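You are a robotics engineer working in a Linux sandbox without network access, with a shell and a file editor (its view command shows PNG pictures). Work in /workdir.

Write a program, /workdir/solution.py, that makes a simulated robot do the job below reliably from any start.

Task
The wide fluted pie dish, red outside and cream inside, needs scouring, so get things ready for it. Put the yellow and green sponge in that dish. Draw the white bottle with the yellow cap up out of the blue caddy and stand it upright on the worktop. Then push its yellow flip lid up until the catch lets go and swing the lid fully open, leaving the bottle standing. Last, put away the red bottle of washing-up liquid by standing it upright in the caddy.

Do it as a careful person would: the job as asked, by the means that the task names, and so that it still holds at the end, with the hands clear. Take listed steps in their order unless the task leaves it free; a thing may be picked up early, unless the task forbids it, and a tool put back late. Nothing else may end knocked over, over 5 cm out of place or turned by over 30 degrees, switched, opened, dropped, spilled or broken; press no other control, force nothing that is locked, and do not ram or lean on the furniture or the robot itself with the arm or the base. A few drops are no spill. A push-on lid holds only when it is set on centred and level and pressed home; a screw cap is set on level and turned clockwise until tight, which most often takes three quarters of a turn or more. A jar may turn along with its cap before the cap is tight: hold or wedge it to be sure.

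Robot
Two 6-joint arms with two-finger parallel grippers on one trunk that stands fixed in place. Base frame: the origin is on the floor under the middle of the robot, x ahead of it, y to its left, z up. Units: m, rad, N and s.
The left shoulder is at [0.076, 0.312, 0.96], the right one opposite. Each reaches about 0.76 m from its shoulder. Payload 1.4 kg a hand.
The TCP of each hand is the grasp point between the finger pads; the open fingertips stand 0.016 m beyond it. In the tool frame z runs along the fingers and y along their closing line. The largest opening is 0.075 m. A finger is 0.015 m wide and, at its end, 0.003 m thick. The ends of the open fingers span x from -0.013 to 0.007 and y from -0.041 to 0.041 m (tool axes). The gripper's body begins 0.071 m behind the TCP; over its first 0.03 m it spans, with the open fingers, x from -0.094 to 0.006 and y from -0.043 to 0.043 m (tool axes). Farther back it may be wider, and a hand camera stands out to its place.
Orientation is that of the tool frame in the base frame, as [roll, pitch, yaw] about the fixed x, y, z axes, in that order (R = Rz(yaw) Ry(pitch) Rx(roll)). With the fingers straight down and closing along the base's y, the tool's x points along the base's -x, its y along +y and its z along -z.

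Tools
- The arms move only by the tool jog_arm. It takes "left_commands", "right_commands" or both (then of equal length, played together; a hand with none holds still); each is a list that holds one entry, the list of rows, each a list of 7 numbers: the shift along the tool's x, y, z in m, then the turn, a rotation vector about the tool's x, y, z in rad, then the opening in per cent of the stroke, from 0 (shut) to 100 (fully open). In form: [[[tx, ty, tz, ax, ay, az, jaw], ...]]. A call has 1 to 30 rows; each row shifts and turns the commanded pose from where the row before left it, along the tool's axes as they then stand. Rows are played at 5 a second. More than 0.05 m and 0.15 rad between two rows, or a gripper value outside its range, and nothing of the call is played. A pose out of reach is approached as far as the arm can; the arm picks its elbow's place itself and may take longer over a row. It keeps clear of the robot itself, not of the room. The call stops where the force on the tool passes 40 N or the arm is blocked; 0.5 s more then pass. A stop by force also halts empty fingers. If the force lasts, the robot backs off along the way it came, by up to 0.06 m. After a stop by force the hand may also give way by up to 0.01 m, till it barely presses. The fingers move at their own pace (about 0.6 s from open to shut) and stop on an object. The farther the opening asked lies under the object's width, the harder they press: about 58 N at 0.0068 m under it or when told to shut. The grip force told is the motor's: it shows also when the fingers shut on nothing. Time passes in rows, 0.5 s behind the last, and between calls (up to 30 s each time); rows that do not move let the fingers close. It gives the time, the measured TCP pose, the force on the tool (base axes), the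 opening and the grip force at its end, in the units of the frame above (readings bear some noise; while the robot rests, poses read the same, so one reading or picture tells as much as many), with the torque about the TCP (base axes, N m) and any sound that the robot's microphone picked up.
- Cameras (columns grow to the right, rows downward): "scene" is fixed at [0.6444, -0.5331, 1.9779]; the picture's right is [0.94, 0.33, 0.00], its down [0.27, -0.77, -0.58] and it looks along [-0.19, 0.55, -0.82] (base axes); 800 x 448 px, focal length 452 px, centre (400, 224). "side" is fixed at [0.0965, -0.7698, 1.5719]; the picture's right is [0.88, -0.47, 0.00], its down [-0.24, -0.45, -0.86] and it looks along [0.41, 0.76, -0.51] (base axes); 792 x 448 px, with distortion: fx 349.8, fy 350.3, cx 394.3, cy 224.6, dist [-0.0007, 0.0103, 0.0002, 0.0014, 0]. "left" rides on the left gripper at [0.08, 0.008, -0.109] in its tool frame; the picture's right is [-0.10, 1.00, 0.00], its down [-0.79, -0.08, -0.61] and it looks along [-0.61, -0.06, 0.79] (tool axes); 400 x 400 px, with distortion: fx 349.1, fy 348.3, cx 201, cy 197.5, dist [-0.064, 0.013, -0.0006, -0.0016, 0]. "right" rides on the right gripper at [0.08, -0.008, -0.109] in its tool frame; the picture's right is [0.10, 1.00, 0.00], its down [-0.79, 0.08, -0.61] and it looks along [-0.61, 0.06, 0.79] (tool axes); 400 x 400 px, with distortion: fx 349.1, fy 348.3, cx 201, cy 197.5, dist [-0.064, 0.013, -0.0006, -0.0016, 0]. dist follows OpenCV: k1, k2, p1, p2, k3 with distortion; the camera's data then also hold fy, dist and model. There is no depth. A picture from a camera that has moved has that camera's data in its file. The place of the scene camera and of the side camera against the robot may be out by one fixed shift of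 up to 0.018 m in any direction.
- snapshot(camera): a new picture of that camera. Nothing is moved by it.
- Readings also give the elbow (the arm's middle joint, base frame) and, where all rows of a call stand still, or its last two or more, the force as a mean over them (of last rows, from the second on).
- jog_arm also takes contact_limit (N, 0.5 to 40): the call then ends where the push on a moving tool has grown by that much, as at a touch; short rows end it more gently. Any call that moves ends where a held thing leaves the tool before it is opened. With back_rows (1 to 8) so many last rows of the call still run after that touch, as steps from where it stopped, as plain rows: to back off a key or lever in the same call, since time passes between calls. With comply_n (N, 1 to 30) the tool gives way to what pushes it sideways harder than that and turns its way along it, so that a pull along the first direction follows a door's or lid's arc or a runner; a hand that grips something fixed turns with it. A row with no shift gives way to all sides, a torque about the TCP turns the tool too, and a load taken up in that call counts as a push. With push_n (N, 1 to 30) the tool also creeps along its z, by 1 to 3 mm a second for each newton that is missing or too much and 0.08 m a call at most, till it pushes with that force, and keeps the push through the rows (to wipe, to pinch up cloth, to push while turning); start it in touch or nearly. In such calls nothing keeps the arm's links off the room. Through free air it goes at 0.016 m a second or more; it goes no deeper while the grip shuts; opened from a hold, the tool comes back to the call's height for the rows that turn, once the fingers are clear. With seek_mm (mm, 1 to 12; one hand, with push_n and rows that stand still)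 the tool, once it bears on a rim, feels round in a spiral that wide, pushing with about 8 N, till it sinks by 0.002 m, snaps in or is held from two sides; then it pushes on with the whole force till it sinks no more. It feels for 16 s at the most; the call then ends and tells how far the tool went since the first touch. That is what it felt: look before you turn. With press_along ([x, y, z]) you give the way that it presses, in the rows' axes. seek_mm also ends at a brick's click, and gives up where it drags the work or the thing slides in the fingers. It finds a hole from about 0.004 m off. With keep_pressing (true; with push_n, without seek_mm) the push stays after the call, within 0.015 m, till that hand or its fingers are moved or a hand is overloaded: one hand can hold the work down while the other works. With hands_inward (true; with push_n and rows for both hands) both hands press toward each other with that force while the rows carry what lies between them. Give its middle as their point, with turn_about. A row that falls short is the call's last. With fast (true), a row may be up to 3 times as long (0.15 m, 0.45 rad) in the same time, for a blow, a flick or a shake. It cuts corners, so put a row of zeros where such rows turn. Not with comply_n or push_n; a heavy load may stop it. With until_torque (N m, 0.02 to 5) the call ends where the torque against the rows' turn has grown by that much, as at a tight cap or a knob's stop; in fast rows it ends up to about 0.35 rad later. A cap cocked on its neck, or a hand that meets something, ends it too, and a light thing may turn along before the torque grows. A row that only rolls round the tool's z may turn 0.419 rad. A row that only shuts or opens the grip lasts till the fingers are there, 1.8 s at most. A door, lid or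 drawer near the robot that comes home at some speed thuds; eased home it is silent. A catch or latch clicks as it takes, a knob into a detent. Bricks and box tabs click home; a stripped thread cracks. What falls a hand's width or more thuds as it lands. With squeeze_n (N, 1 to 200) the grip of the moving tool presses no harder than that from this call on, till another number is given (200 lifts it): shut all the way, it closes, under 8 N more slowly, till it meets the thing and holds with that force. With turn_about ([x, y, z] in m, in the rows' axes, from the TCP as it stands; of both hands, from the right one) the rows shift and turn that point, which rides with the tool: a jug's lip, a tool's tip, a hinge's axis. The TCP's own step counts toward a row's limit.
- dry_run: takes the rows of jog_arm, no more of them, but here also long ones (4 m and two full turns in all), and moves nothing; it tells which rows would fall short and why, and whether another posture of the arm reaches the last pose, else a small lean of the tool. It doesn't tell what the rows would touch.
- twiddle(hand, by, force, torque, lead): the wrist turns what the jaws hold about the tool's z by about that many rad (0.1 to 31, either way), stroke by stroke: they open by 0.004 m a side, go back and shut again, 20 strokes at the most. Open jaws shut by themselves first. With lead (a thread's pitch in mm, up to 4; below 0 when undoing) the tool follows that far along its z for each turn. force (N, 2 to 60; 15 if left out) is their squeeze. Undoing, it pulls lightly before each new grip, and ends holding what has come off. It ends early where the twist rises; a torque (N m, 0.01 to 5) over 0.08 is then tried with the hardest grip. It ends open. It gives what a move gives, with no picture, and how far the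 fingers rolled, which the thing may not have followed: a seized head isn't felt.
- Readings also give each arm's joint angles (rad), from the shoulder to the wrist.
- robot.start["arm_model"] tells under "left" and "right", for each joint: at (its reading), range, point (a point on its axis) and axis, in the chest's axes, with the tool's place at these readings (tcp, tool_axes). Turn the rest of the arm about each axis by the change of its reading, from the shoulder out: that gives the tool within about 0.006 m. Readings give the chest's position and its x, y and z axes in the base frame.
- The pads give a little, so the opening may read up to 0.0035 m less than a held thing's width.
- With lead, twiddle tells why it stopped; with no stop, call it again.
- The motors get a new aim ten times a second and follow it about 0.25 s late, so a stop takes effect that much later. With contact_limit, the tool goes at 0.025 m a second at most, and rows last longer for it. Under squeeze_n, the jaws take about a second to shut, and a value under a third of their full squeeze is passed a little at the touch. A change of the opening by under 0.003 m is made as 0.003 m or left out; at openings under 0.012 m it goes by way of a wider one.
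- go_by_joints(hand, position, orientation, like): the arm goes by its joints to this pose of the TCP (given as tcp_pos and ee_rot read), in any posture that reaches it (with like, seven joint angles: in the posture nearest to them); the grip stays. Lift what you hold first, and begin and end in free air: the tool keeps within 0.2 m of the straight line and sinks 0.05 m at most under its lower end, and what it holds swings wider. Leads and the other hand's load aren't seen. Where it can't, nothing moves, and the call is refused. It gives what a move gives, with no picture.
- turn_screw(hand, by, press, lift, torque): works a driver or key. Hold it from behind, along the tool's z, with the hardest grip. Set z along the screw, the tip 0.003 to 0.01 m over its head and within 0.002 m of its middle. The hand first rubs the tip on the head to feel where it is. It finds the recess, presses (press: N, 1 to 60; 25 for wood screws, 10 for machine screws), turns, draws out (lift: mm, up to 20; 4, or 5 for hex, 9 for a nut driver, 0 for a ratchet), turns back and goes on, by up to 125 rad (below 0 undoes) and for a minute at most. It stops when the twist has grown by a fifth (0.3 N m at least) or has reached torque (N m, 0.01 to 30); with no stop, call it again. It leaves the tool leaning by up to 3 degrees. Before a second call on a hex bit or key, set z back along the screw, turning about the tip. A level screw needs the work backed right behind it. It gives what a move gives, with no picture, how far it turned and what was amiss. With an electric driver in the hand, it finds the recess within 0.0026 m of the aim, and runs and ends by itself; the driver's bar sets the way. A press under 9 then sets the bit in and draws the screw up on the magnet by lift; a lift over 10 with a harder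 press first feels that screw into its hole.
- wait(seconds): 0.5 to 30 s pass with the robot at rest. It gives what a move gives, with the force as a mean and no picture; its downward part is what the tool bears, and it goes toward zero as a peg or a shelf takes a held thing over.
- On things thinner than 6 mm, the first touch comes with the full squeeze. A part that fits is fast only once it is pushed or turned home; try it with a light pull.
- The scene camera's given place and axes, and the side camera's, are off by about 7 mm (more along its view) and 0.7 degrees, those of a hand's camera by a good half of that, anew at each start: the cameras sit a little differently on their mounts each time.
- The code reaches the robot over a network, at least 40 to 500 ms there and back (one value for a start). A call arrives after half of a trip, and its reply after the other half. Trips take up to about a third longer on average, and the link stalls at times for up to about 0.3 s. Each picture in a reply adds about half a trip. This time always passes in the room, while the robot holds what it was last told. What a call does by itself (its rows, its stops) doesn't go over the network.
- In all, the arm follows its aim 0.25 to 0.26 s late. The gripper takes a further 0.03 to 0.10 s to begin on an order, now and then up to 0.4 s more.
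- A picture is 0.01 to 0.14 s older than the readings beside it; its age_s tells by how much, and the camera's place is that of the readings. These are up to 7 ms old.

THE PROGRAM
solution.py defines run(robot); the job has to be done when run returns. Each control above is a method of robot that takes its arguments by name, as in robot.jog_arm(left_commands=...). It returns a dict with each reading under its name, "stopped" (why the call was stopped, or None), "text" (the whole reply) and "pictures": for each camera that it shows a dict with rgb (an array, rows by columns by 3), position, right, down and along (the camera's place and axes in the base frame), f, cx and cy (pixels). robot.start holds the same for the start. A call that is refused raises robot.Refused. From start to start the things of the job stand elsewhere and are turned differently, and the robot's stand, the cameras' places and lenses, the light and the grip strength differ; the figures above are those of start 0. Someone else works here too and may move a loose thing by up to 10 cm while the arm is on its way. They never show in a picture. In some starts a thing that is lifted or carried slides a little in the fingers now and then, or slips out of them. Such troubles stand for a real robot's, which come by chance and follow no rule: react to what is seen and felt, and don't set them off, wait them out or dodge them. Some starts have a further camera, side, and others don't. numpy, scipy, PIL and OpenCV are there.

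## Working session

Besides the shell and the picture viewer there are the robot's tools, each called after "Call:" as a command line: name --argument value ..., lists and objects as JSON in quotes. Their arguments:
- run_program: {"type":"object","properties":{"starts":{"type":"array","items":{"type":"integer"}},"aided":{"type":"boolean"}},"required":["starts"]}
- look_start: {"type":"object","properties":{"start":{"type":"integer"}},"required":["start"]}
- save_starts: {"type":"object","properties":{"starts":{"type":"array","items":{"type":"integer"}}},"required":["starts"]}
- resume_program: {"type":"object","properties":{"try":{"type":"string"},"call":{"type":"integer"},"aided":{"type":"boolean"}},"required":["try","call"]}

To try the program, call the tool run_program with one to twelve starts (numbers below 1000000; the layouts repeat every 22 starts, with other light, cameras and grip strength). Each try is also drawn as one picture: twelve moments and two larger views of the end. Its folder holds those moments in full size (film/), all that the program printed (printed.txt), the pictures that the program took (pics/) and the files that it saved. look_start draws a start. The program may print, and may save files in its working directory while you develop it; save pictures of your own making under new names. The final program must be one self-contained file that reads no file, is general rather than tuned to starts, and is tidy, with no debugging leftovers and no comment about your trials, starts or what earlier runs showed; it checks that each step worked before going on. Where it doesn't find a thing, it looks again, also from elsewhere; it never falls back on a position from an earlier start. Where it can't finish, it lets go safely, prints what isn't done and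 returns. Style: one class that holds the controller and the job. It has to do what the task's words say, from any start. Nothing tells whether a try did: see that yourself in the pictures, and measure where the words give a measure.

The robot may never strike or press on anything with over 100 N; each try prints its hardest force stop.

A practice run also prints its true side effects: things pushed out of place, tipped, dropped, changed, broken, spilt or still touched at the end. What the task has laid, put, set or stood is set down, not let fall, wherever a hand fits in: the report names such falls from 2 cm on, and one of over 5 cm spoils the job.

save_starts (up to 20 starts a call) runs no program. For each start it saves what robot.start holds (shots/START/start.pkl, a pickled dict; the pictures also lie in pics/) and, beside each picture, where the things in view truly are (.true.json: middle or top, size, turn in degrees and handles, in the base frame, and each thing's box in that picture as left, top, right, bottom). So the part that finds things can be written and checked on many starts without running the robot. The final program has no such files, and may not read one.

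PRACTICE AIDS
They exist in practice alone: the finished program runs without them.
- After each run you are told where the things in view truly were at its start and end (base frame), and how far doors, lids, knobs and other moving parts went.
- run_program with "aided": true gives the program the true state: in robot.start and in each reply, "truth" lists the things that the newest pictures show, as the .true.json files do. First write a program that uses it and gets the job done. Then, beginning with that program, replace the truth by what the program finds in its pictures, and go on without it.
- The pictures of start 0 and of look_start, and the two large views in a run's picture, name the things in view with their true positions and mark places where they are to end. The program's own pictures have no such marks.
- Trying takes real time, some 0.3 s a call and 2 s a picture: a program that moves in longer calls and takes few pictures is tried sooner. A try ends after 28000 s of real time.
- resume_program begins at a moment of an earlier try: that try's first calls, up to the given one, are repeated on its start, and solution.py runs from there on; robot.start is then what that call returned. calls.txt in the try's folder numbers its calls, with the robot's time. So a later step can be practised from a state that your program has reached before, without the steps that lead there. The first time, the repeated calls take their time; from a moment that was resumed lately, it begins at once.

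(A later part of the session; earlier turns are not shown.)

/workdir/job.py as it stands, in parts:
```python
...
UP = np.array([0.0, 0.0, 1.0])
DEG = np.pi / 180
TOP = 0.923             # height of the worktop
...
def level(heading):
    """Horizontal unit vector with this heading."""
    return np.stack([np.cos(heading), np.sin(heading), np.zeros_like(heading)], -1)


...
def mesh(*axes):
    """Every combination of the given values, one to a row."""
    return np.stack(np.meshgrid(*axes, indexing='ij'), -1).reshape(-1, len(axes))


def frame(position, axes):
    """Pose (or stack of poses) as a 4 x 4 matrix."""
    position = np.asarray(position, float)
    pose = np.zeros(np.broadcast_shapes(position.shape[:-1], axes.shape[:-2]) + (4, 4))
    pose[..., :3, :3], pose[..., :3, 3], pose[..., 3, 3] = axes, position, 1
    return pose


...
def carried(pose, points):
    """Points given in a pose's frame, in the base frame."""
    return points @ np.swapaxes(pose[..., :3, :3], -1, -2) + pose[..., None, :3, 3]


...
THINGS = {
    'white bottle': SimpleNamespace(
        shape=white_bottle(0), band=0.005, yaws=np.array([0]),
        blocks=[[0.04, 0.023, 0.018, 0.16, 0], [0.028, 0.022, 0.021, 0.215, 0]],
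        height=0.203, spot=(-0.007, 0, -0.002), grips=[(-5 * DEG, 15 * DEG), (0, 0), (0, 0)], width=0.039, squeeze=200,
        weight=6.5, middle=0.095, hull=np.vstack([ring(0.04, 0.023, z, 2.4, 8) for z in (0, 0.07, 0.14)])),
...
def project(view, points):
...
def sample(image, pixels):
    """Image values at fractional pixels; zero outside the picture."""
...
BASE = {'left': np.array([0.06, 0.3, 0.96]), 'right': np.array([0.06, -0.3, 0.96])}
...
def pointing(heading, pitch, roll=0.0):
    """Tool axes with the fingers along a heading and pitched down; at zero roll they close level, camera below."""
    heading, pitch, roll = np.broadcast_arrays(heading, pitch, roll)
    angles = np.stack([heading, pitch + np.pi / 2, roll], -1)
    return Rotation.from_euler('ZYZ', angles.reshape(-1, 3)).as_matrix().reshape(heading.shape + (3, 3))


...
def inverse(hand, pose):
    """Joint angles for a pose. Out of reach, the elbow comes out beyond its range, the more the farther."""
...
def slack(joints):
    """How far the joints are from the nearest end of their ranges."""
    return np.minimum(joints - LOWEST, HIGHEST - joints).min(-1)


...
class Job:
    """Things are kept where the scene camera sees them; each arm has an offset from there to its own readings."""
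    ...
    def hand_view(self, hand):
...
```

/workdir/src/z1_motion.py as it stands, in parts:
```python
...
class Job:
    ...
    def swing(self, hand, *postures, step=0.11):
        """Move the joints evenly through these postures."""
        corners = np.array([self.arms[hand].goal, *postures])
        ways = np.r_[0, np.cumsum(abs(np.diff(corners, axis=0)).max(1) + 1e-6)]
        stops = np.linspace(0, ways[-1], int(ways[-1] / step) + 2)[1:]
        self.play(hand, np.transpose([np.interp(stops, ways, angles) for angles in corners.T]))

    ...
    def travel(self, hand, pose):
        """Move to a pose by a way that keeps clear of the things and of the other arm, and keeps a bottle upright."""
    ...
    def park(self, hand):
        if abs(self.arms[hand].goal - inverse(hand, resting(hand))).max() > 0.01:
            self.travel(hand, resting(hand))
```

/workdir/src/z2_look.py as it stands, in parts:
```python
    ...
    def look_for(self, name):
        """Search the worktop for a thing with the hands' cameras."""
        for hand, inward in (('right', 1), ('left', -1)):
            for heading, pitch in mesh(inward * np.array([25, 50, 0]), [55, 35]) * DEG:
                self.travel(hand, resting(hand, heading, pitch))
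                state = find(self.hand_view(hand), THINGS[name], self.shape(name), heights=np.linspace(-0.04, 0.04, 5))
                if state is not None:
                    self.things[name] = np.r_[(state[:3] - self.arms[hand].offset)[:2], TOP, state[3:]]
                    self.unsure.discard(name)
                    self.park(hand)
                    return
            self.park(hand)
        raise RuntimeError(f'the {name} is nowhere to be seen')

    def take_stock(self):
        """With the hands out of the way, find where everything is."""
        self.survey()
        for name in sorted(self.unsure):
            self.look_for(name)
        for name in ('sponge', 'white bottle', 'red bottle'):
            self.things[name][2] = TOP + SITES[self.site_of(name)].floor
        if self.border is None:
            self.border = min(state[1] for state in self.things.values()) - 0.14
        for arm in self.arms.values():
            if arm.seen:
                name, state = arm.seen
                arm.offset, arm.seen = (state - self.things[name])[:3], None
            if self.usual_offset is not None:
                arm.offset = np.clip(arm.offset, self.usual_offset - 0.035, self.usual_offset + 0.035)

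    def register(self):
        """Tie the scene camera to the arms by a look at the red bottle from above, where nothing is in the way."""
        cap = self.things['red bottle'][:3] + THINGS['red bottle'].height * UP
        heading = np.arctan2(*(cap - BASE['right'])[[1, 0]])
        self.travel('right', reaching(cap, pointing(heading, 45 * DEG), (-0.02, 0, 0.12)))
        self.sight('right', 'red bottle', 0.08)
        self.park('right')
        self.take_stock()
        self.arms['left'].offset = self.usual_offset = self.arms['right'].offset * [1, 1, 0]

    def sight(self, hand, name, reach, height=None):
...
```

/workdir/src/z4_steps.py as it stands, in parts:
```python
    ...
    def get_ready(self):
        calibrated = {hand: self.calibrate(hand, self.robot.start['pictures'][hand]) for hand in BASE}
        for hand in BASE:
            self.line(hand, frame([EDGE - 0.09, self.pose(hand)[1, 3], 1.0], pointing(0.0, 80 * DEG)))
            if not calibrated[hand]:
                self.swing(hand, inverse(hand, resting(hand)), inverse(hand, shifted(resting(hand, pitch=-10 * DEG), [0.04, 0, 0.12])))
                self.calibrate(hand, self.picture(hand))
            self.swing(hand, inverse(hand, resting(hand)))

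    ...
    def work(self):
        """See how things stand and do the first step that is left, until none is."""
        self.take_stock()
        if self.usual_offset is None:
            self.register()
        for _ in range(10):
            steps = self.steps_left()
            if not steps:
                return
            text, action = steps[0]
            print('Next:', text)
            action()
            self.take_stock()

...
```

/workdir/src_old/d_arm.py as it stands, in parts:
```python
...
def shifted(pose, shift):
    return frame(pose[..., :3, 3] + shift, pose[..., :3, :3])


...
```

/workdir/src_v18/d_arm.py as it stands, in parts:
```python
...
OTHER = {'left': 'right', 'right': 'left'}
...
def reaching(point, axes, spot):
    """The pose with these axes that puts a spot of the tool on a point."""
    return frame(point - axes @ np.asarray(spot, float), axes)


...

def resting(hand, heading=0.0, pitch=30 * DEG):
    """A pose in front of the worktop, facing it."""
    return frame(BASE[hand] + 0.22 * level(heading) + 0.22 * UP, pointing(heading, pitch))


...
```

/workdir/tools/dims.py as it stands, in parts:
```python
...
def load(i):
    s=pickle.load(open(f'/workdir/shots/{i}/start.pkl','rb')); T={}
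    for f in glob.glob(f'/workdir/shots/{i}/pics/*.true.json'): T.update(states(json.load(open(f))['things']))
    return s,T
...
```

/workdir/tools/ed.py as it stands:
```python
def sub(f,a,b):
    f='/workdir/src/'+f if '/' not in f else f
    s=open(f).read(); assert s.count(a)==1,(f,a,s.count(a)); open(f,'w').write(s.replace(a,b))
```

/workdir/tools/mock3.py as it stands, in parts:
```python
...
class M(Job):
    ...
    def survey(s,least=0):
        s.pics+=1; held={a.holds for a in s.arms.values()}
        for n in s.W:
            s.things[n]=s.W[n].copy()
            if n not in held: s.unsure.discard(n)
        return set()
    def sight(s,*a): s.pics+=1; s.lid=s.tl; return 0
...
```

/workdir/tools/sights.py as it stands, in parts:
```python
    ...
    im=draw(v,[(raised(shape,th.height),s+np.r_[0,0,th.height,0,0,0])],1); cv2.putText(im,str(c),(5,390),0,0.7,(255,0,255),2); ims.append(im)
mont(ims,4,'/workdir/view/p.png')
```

View /workdir/runs/021_start34/pics/006_scene.png

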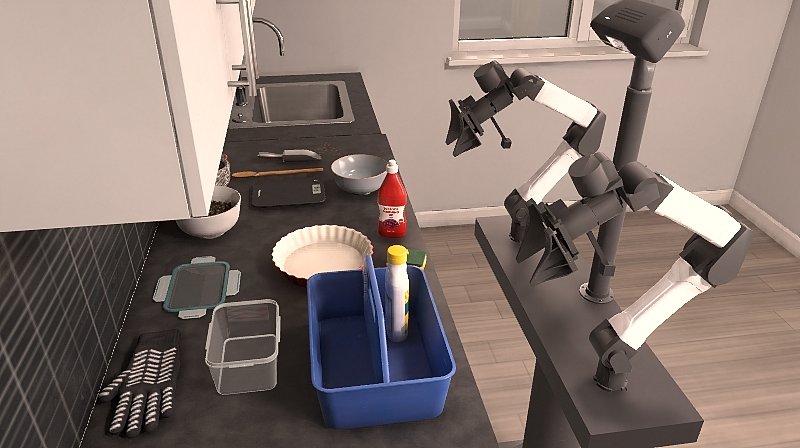

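View /workdir/runs/021_start14/film.png

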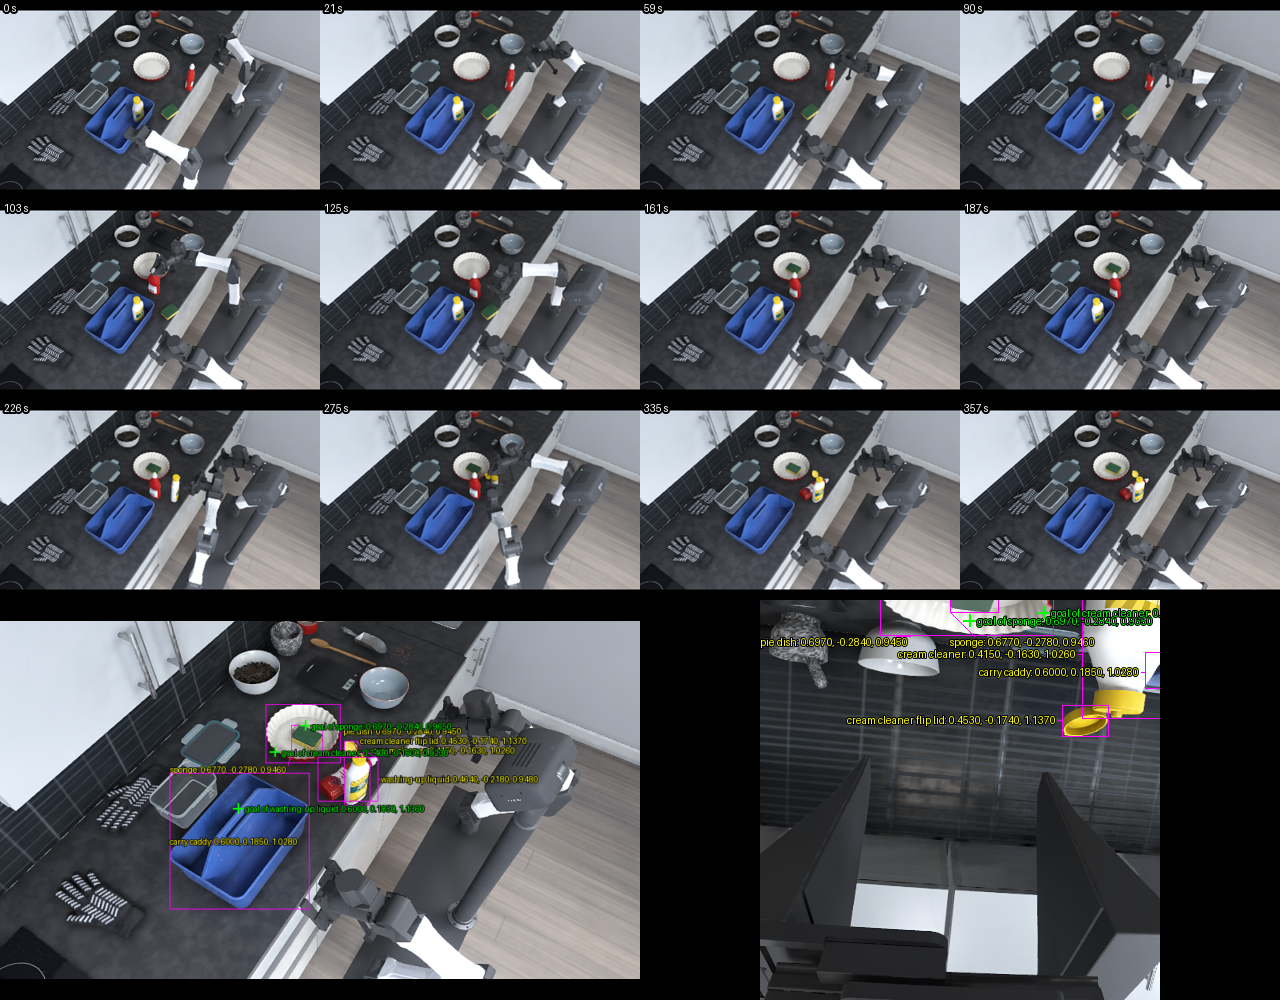

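```bash
cd /workdir && export OMP_NUM_THREADS=1; cat > tools/cover.py <<'E'
from dims import *
class R:
    class Refused(Exception): pass
st,T=load(0); r=R(); r.start=st; j=Job(r); j.picture=lambda c:st['pictures'][c]
G=mesh(np.arange(0.36,0.85,0.01),np.arange(-0.6,0.55,0.01),[TOP+0.02])
def cover(h,pose):
    v=j.hand_view(h); P=j.pose(h); M=pose@np.linalg.inv(P)
    v.position=carried(M,v.position[None])[0]; v.axes=v.axes@M[:3,:3].T
    return (sample(v.clear,project(v,G))>0.9)&((G-v.position)@v.axes[2]>0.05)
ims=[]
for out,up,pitch in [(0.26,0.16,60),(0.27,0.19,55),(0.25,0.24,45)]:
    row=[]
    for h,s in (('right',1),('left',-1)):
        for hd in (0,25,50):
            pose=frame(BASE[h]+out*level(np.array(s*hd*DEG))+up*UP,pointing(s*hd*DEG,pitch*DEG))
            print(out,up,pitch,h,hd,slack(inverse(h,pose)).round(2))
            c=cover(h,pose).reshape(49,-1)[::-1,::-1]
            row.append(np.pad(np.kron(c*200+30,np.ones((2,2))),2))
    ims.append(np.hstack(row))
cv2.imwrite('view/p.png',np.vstack(ims).astype(np.uint8))
E
cd tools && sed -i 's#view/p.png#/workdir/view/p.png#' cover.py && python3 cover.py
```

```text
0.26 0.16 60 right 0 0.18
0.26 0.16 60 right 25 0.18
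0.26 0.16 60 right 50 0.18
0.26 0.16 60 left 0 0.18
0.26 0.16 60 left 25 0.18
0.26 0.16 60 left 50 0.18
0.27 0.19 55 right 0 0.16
0.27 0.19 55 right 25 0.16
0.27 0.19 55 right 50 0.16
0.27 0.19 55 left 0 0.16
0.27 0.19 55 left 25 0.16
0.27 0.19 55 left 50 0.16
0.25 0.24 45 right 0 0.15
0.25 0.24 45 right 25 0.15
0.25 0.24 45 right 50 0.15
0.25 0.24 45 left 0 0.15
0.25 0.24 45 left 25 0.15
0.25 0.24 45 left 50 0.15
```

View /workdir/view/p.png

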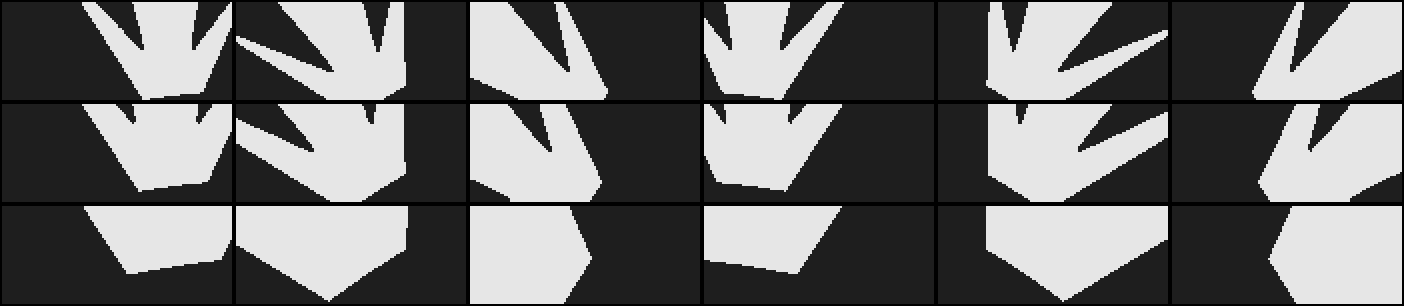

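```bash
cd /workdir && cp -r src src_v21 && python3 - <<'E'
import sys; sys.path.insert(0,'tools')
from ed import sub
sub('d_arm.py','''def resting(hand, heading=0.0, pitch=30 * DEG):
    """A pose in front of the worktop, facing it."""
    return frame(BASE[hand] + 0.22 * level(heading) + 0.22 * UP, pointing(heading, pitch))
''','''def facing(hand, out=0.22, height=0.22, pitch=30 * DEG, heading=0.0):
    """A pose in front of the worktop, facing it; by default the one in which the hand is parked."""
    return frame(BASE[hand] + out * level(heading) + height * UP, pointing(heading, pitch))
''')
sub('z1_motion.py','''inverse(hand, resting(hand))).max() > 0.01:
            self.travel(hand, resting(hand))''','''inverse(hand, facing(hand))).max() > 0.01:
            self.travel(hand, facing(hand))''')
sub('z4_steps.py','''self.swing(hand, inverse(hand, resting(hand)), inverse(hand, shifted(resting(hand, pitch=-10 * DEG), [0.04, 0, 0.12])))''',
'''self.swing(hand, inverse(hand, facing(hand)), inverse(hand, facing(hand, 0.26, 0.34, -10 * DEG)))''')
sub('z4_steps.py','''            self.swing(hand, inverse(hand, resting(hand)))''','''            self.swing(hand, inverse(hand, facing(hand)))''')
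sub('z2_look.py','''            for heading, pitch in mesh(inward * np.array([25, 50, 0]), [55, 35]) * DEG:
                self.travel(hand, resting(hand, heading, pitch))
''','''            for heading in inward * np.array([25, 50, 0]) * DEG:
                self.travel(hand, facing(hand, 0.26, 0.16, 60 * DEG, heading))
''')
sub('z2_look.py','''        cap = self.things['red bottle'][:3] + THINGS['red bottle'].height * UP
        heading = np.arctan2(*(cap - BASE['right'])[[1, 0]])
        self.travel('right', reaching(cap, pointing(heading, 45 * DEG), (-0.02, 0, 0.12)))
        self.sight('right', 'red bottle', 0.08)
        self.park('right')
        self.take_stock()
        self.arms['left'].offset = self.usual_offset = self.arms['right'].offset * [1, 1, 0]
''','''        self.survey()
        hand, name = ('right', 'red bottle') if 'red bottle' in self.things else ('left', 'white bottle')
        if name in self.unsure:
            self.look_for(name)
        cap = self.things[name][:3] + THINGS[name].height * UP
        heading = np.arctan2(*(cap - BASE[hand])[[1, 0]])
        self.travel(hand, reaching(cap, pointing(heading, 45 * DEG), (-0.02, 0, 0.12)))
        self.sight(hand, name, 0.08)
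        self.park(hand)
        self.arms[OTHER[hand]].offset = self.usual_offset = self.arms[hand].offset * [1, 1, 0]
''')
sub('z2_look.py','''by a look at the red bottle from above''','''by a look at a bottle from above''')
sub('z4_steps.py','''        self.take_stock()
        if self.usual_offset is None:
            self.register()
''','''        if self.usual_offset is None:
            self.register()
        self.take_stock()
''')
E
grep -n "resting" src/*.py tools/mock3.py; tools/devsol.sh; cat tools/mock3.py
```

```text
src/z1_motion.py:97:        """Kalman step on the arm's model, from how far the resting joints stand off their aims."""
from dims import *
import job
KEY=dict(white='white bottle',red='red bottle')
class R:
    class Refused(Exception): pass
class M(Job):
    def __init__(s,i,T=None,verbose=False):
        st,T0=load(i); r=R(); r.start=st; super().__init__(r); s.W={KEY.get(k,k):v.copy() for k,v in (T or T0).items()}; s.rows=0; s.calls=0; s.pics=0; s.tl=0.; s.verbose=verbose; s.worst=[]; s.out=[]
    def calibrate(s,h,p): return True
    def jog(s,h,rows,**o): s.rows+=len(rows); s.calls+=1
    def play(s,h,goals,force=None):
        goals=np.atleast_2d(goals); a=s.arms[h]
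        if slack(goals).min()<-0.02: raise RuntimeError('out of reach')
        s.rows+=len(goals)+1; s.calls+=1; a.goal=goals[-1]; P=forward(h,a.goal)[0]; a.aim=P
        if force is not None and force[2]<-6.9: P=shifted(P,0.05*UP); s.tl=31*DEG
        s.reading[h+'_tcp_pos']=P[:3,3]; s.reading[h+'_ee_rot']=Rotation.from_matrix(P[:3,:3]).as_euler('xyz')
        if a.holds: s.W[a.holds]=state_of(P@np.linalg.inv(a.grip))
    def jaws(s,h,o,squeeze=200): s.reading[h+'_finger_gap']=o; s.calls+=1; s.rows+=3
    def shut_on(s,h,n,w): s.unsure.add(n); s.reading[h+'_finger_gap']=w
    def survey(s,least=0):
        s.pics+=1; held={a.holds for a in s.arms.values()}
        for n in s.W:
            s.things[n]=s.W[n].copy()
            if n not in held: s.unsure.discard(n)
        return set()
    def sight(s,*a): s.pics+=1; s.lid=s.tl; return 0
    def swing_lid(s,t): super().swing_lid(t); s.tl=150*DEG
    def swing(s,h,*p,**k):
        a=s.arms[h]; c=np.array([a.goal,*p]); q=np.linspace(c[:-1],c[1:],30)
        if s.things:
            b=s.blocks(h,s.things,a.holds); m=s.margin(h,q,s.gap(h),b,a.model[12]).min()
            if a.holds: m=min(m,s.load_margin(h,a.holds,forward(h,q)[0]@np.linalg.inv(a.grip),b).min())
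            s.out.append(f"{m*1e3:.0f}")
        super().swing(h,*p,**k)
    def best_plan(s,*a):
        p=super().best_plan(*a); s.out.append('|'+'+'.join(f'{n[0]}{h[0].upper()}{t[0]}' for n,h,t in p.legs)+f'({p.margin*1e3:.0f})'); return p
    def choose(s,rate,b):
        p=super().choose(rate,b)
        if len(b)==3: s.out.append(f'[h{p.choice[0]*1e3:.0f} p{p.choice[1]/DEG:.0f} s{p.choice[2]/DEG:.0f} m{p.margin*1e3:.0f} at {s.things["white bottle"][0]:.2f} yaw {s.things["white bottle"][3]/DEG:.0f}]')
        return p
    def open_lid(s): s.out.append('|lid'); super().open_lid()
def go(i,T=None):
    m=M(i,T); t=time.time()
    job.print=lambda *a:m.out.append('\n     !!'+' '.join(map(str,a))) if a[0] not in('Next:','The job is done.') else 0
    m.run(); print(i,f'{time.time()-t:.0f}s rows {m.rows} calls {m.calls} pics {m.pics}',*m.out,flush=True)
if __name__=='__main__':
    for i in range(int(sys.argv[1]),int(sys.argv[2])): go(i)
```

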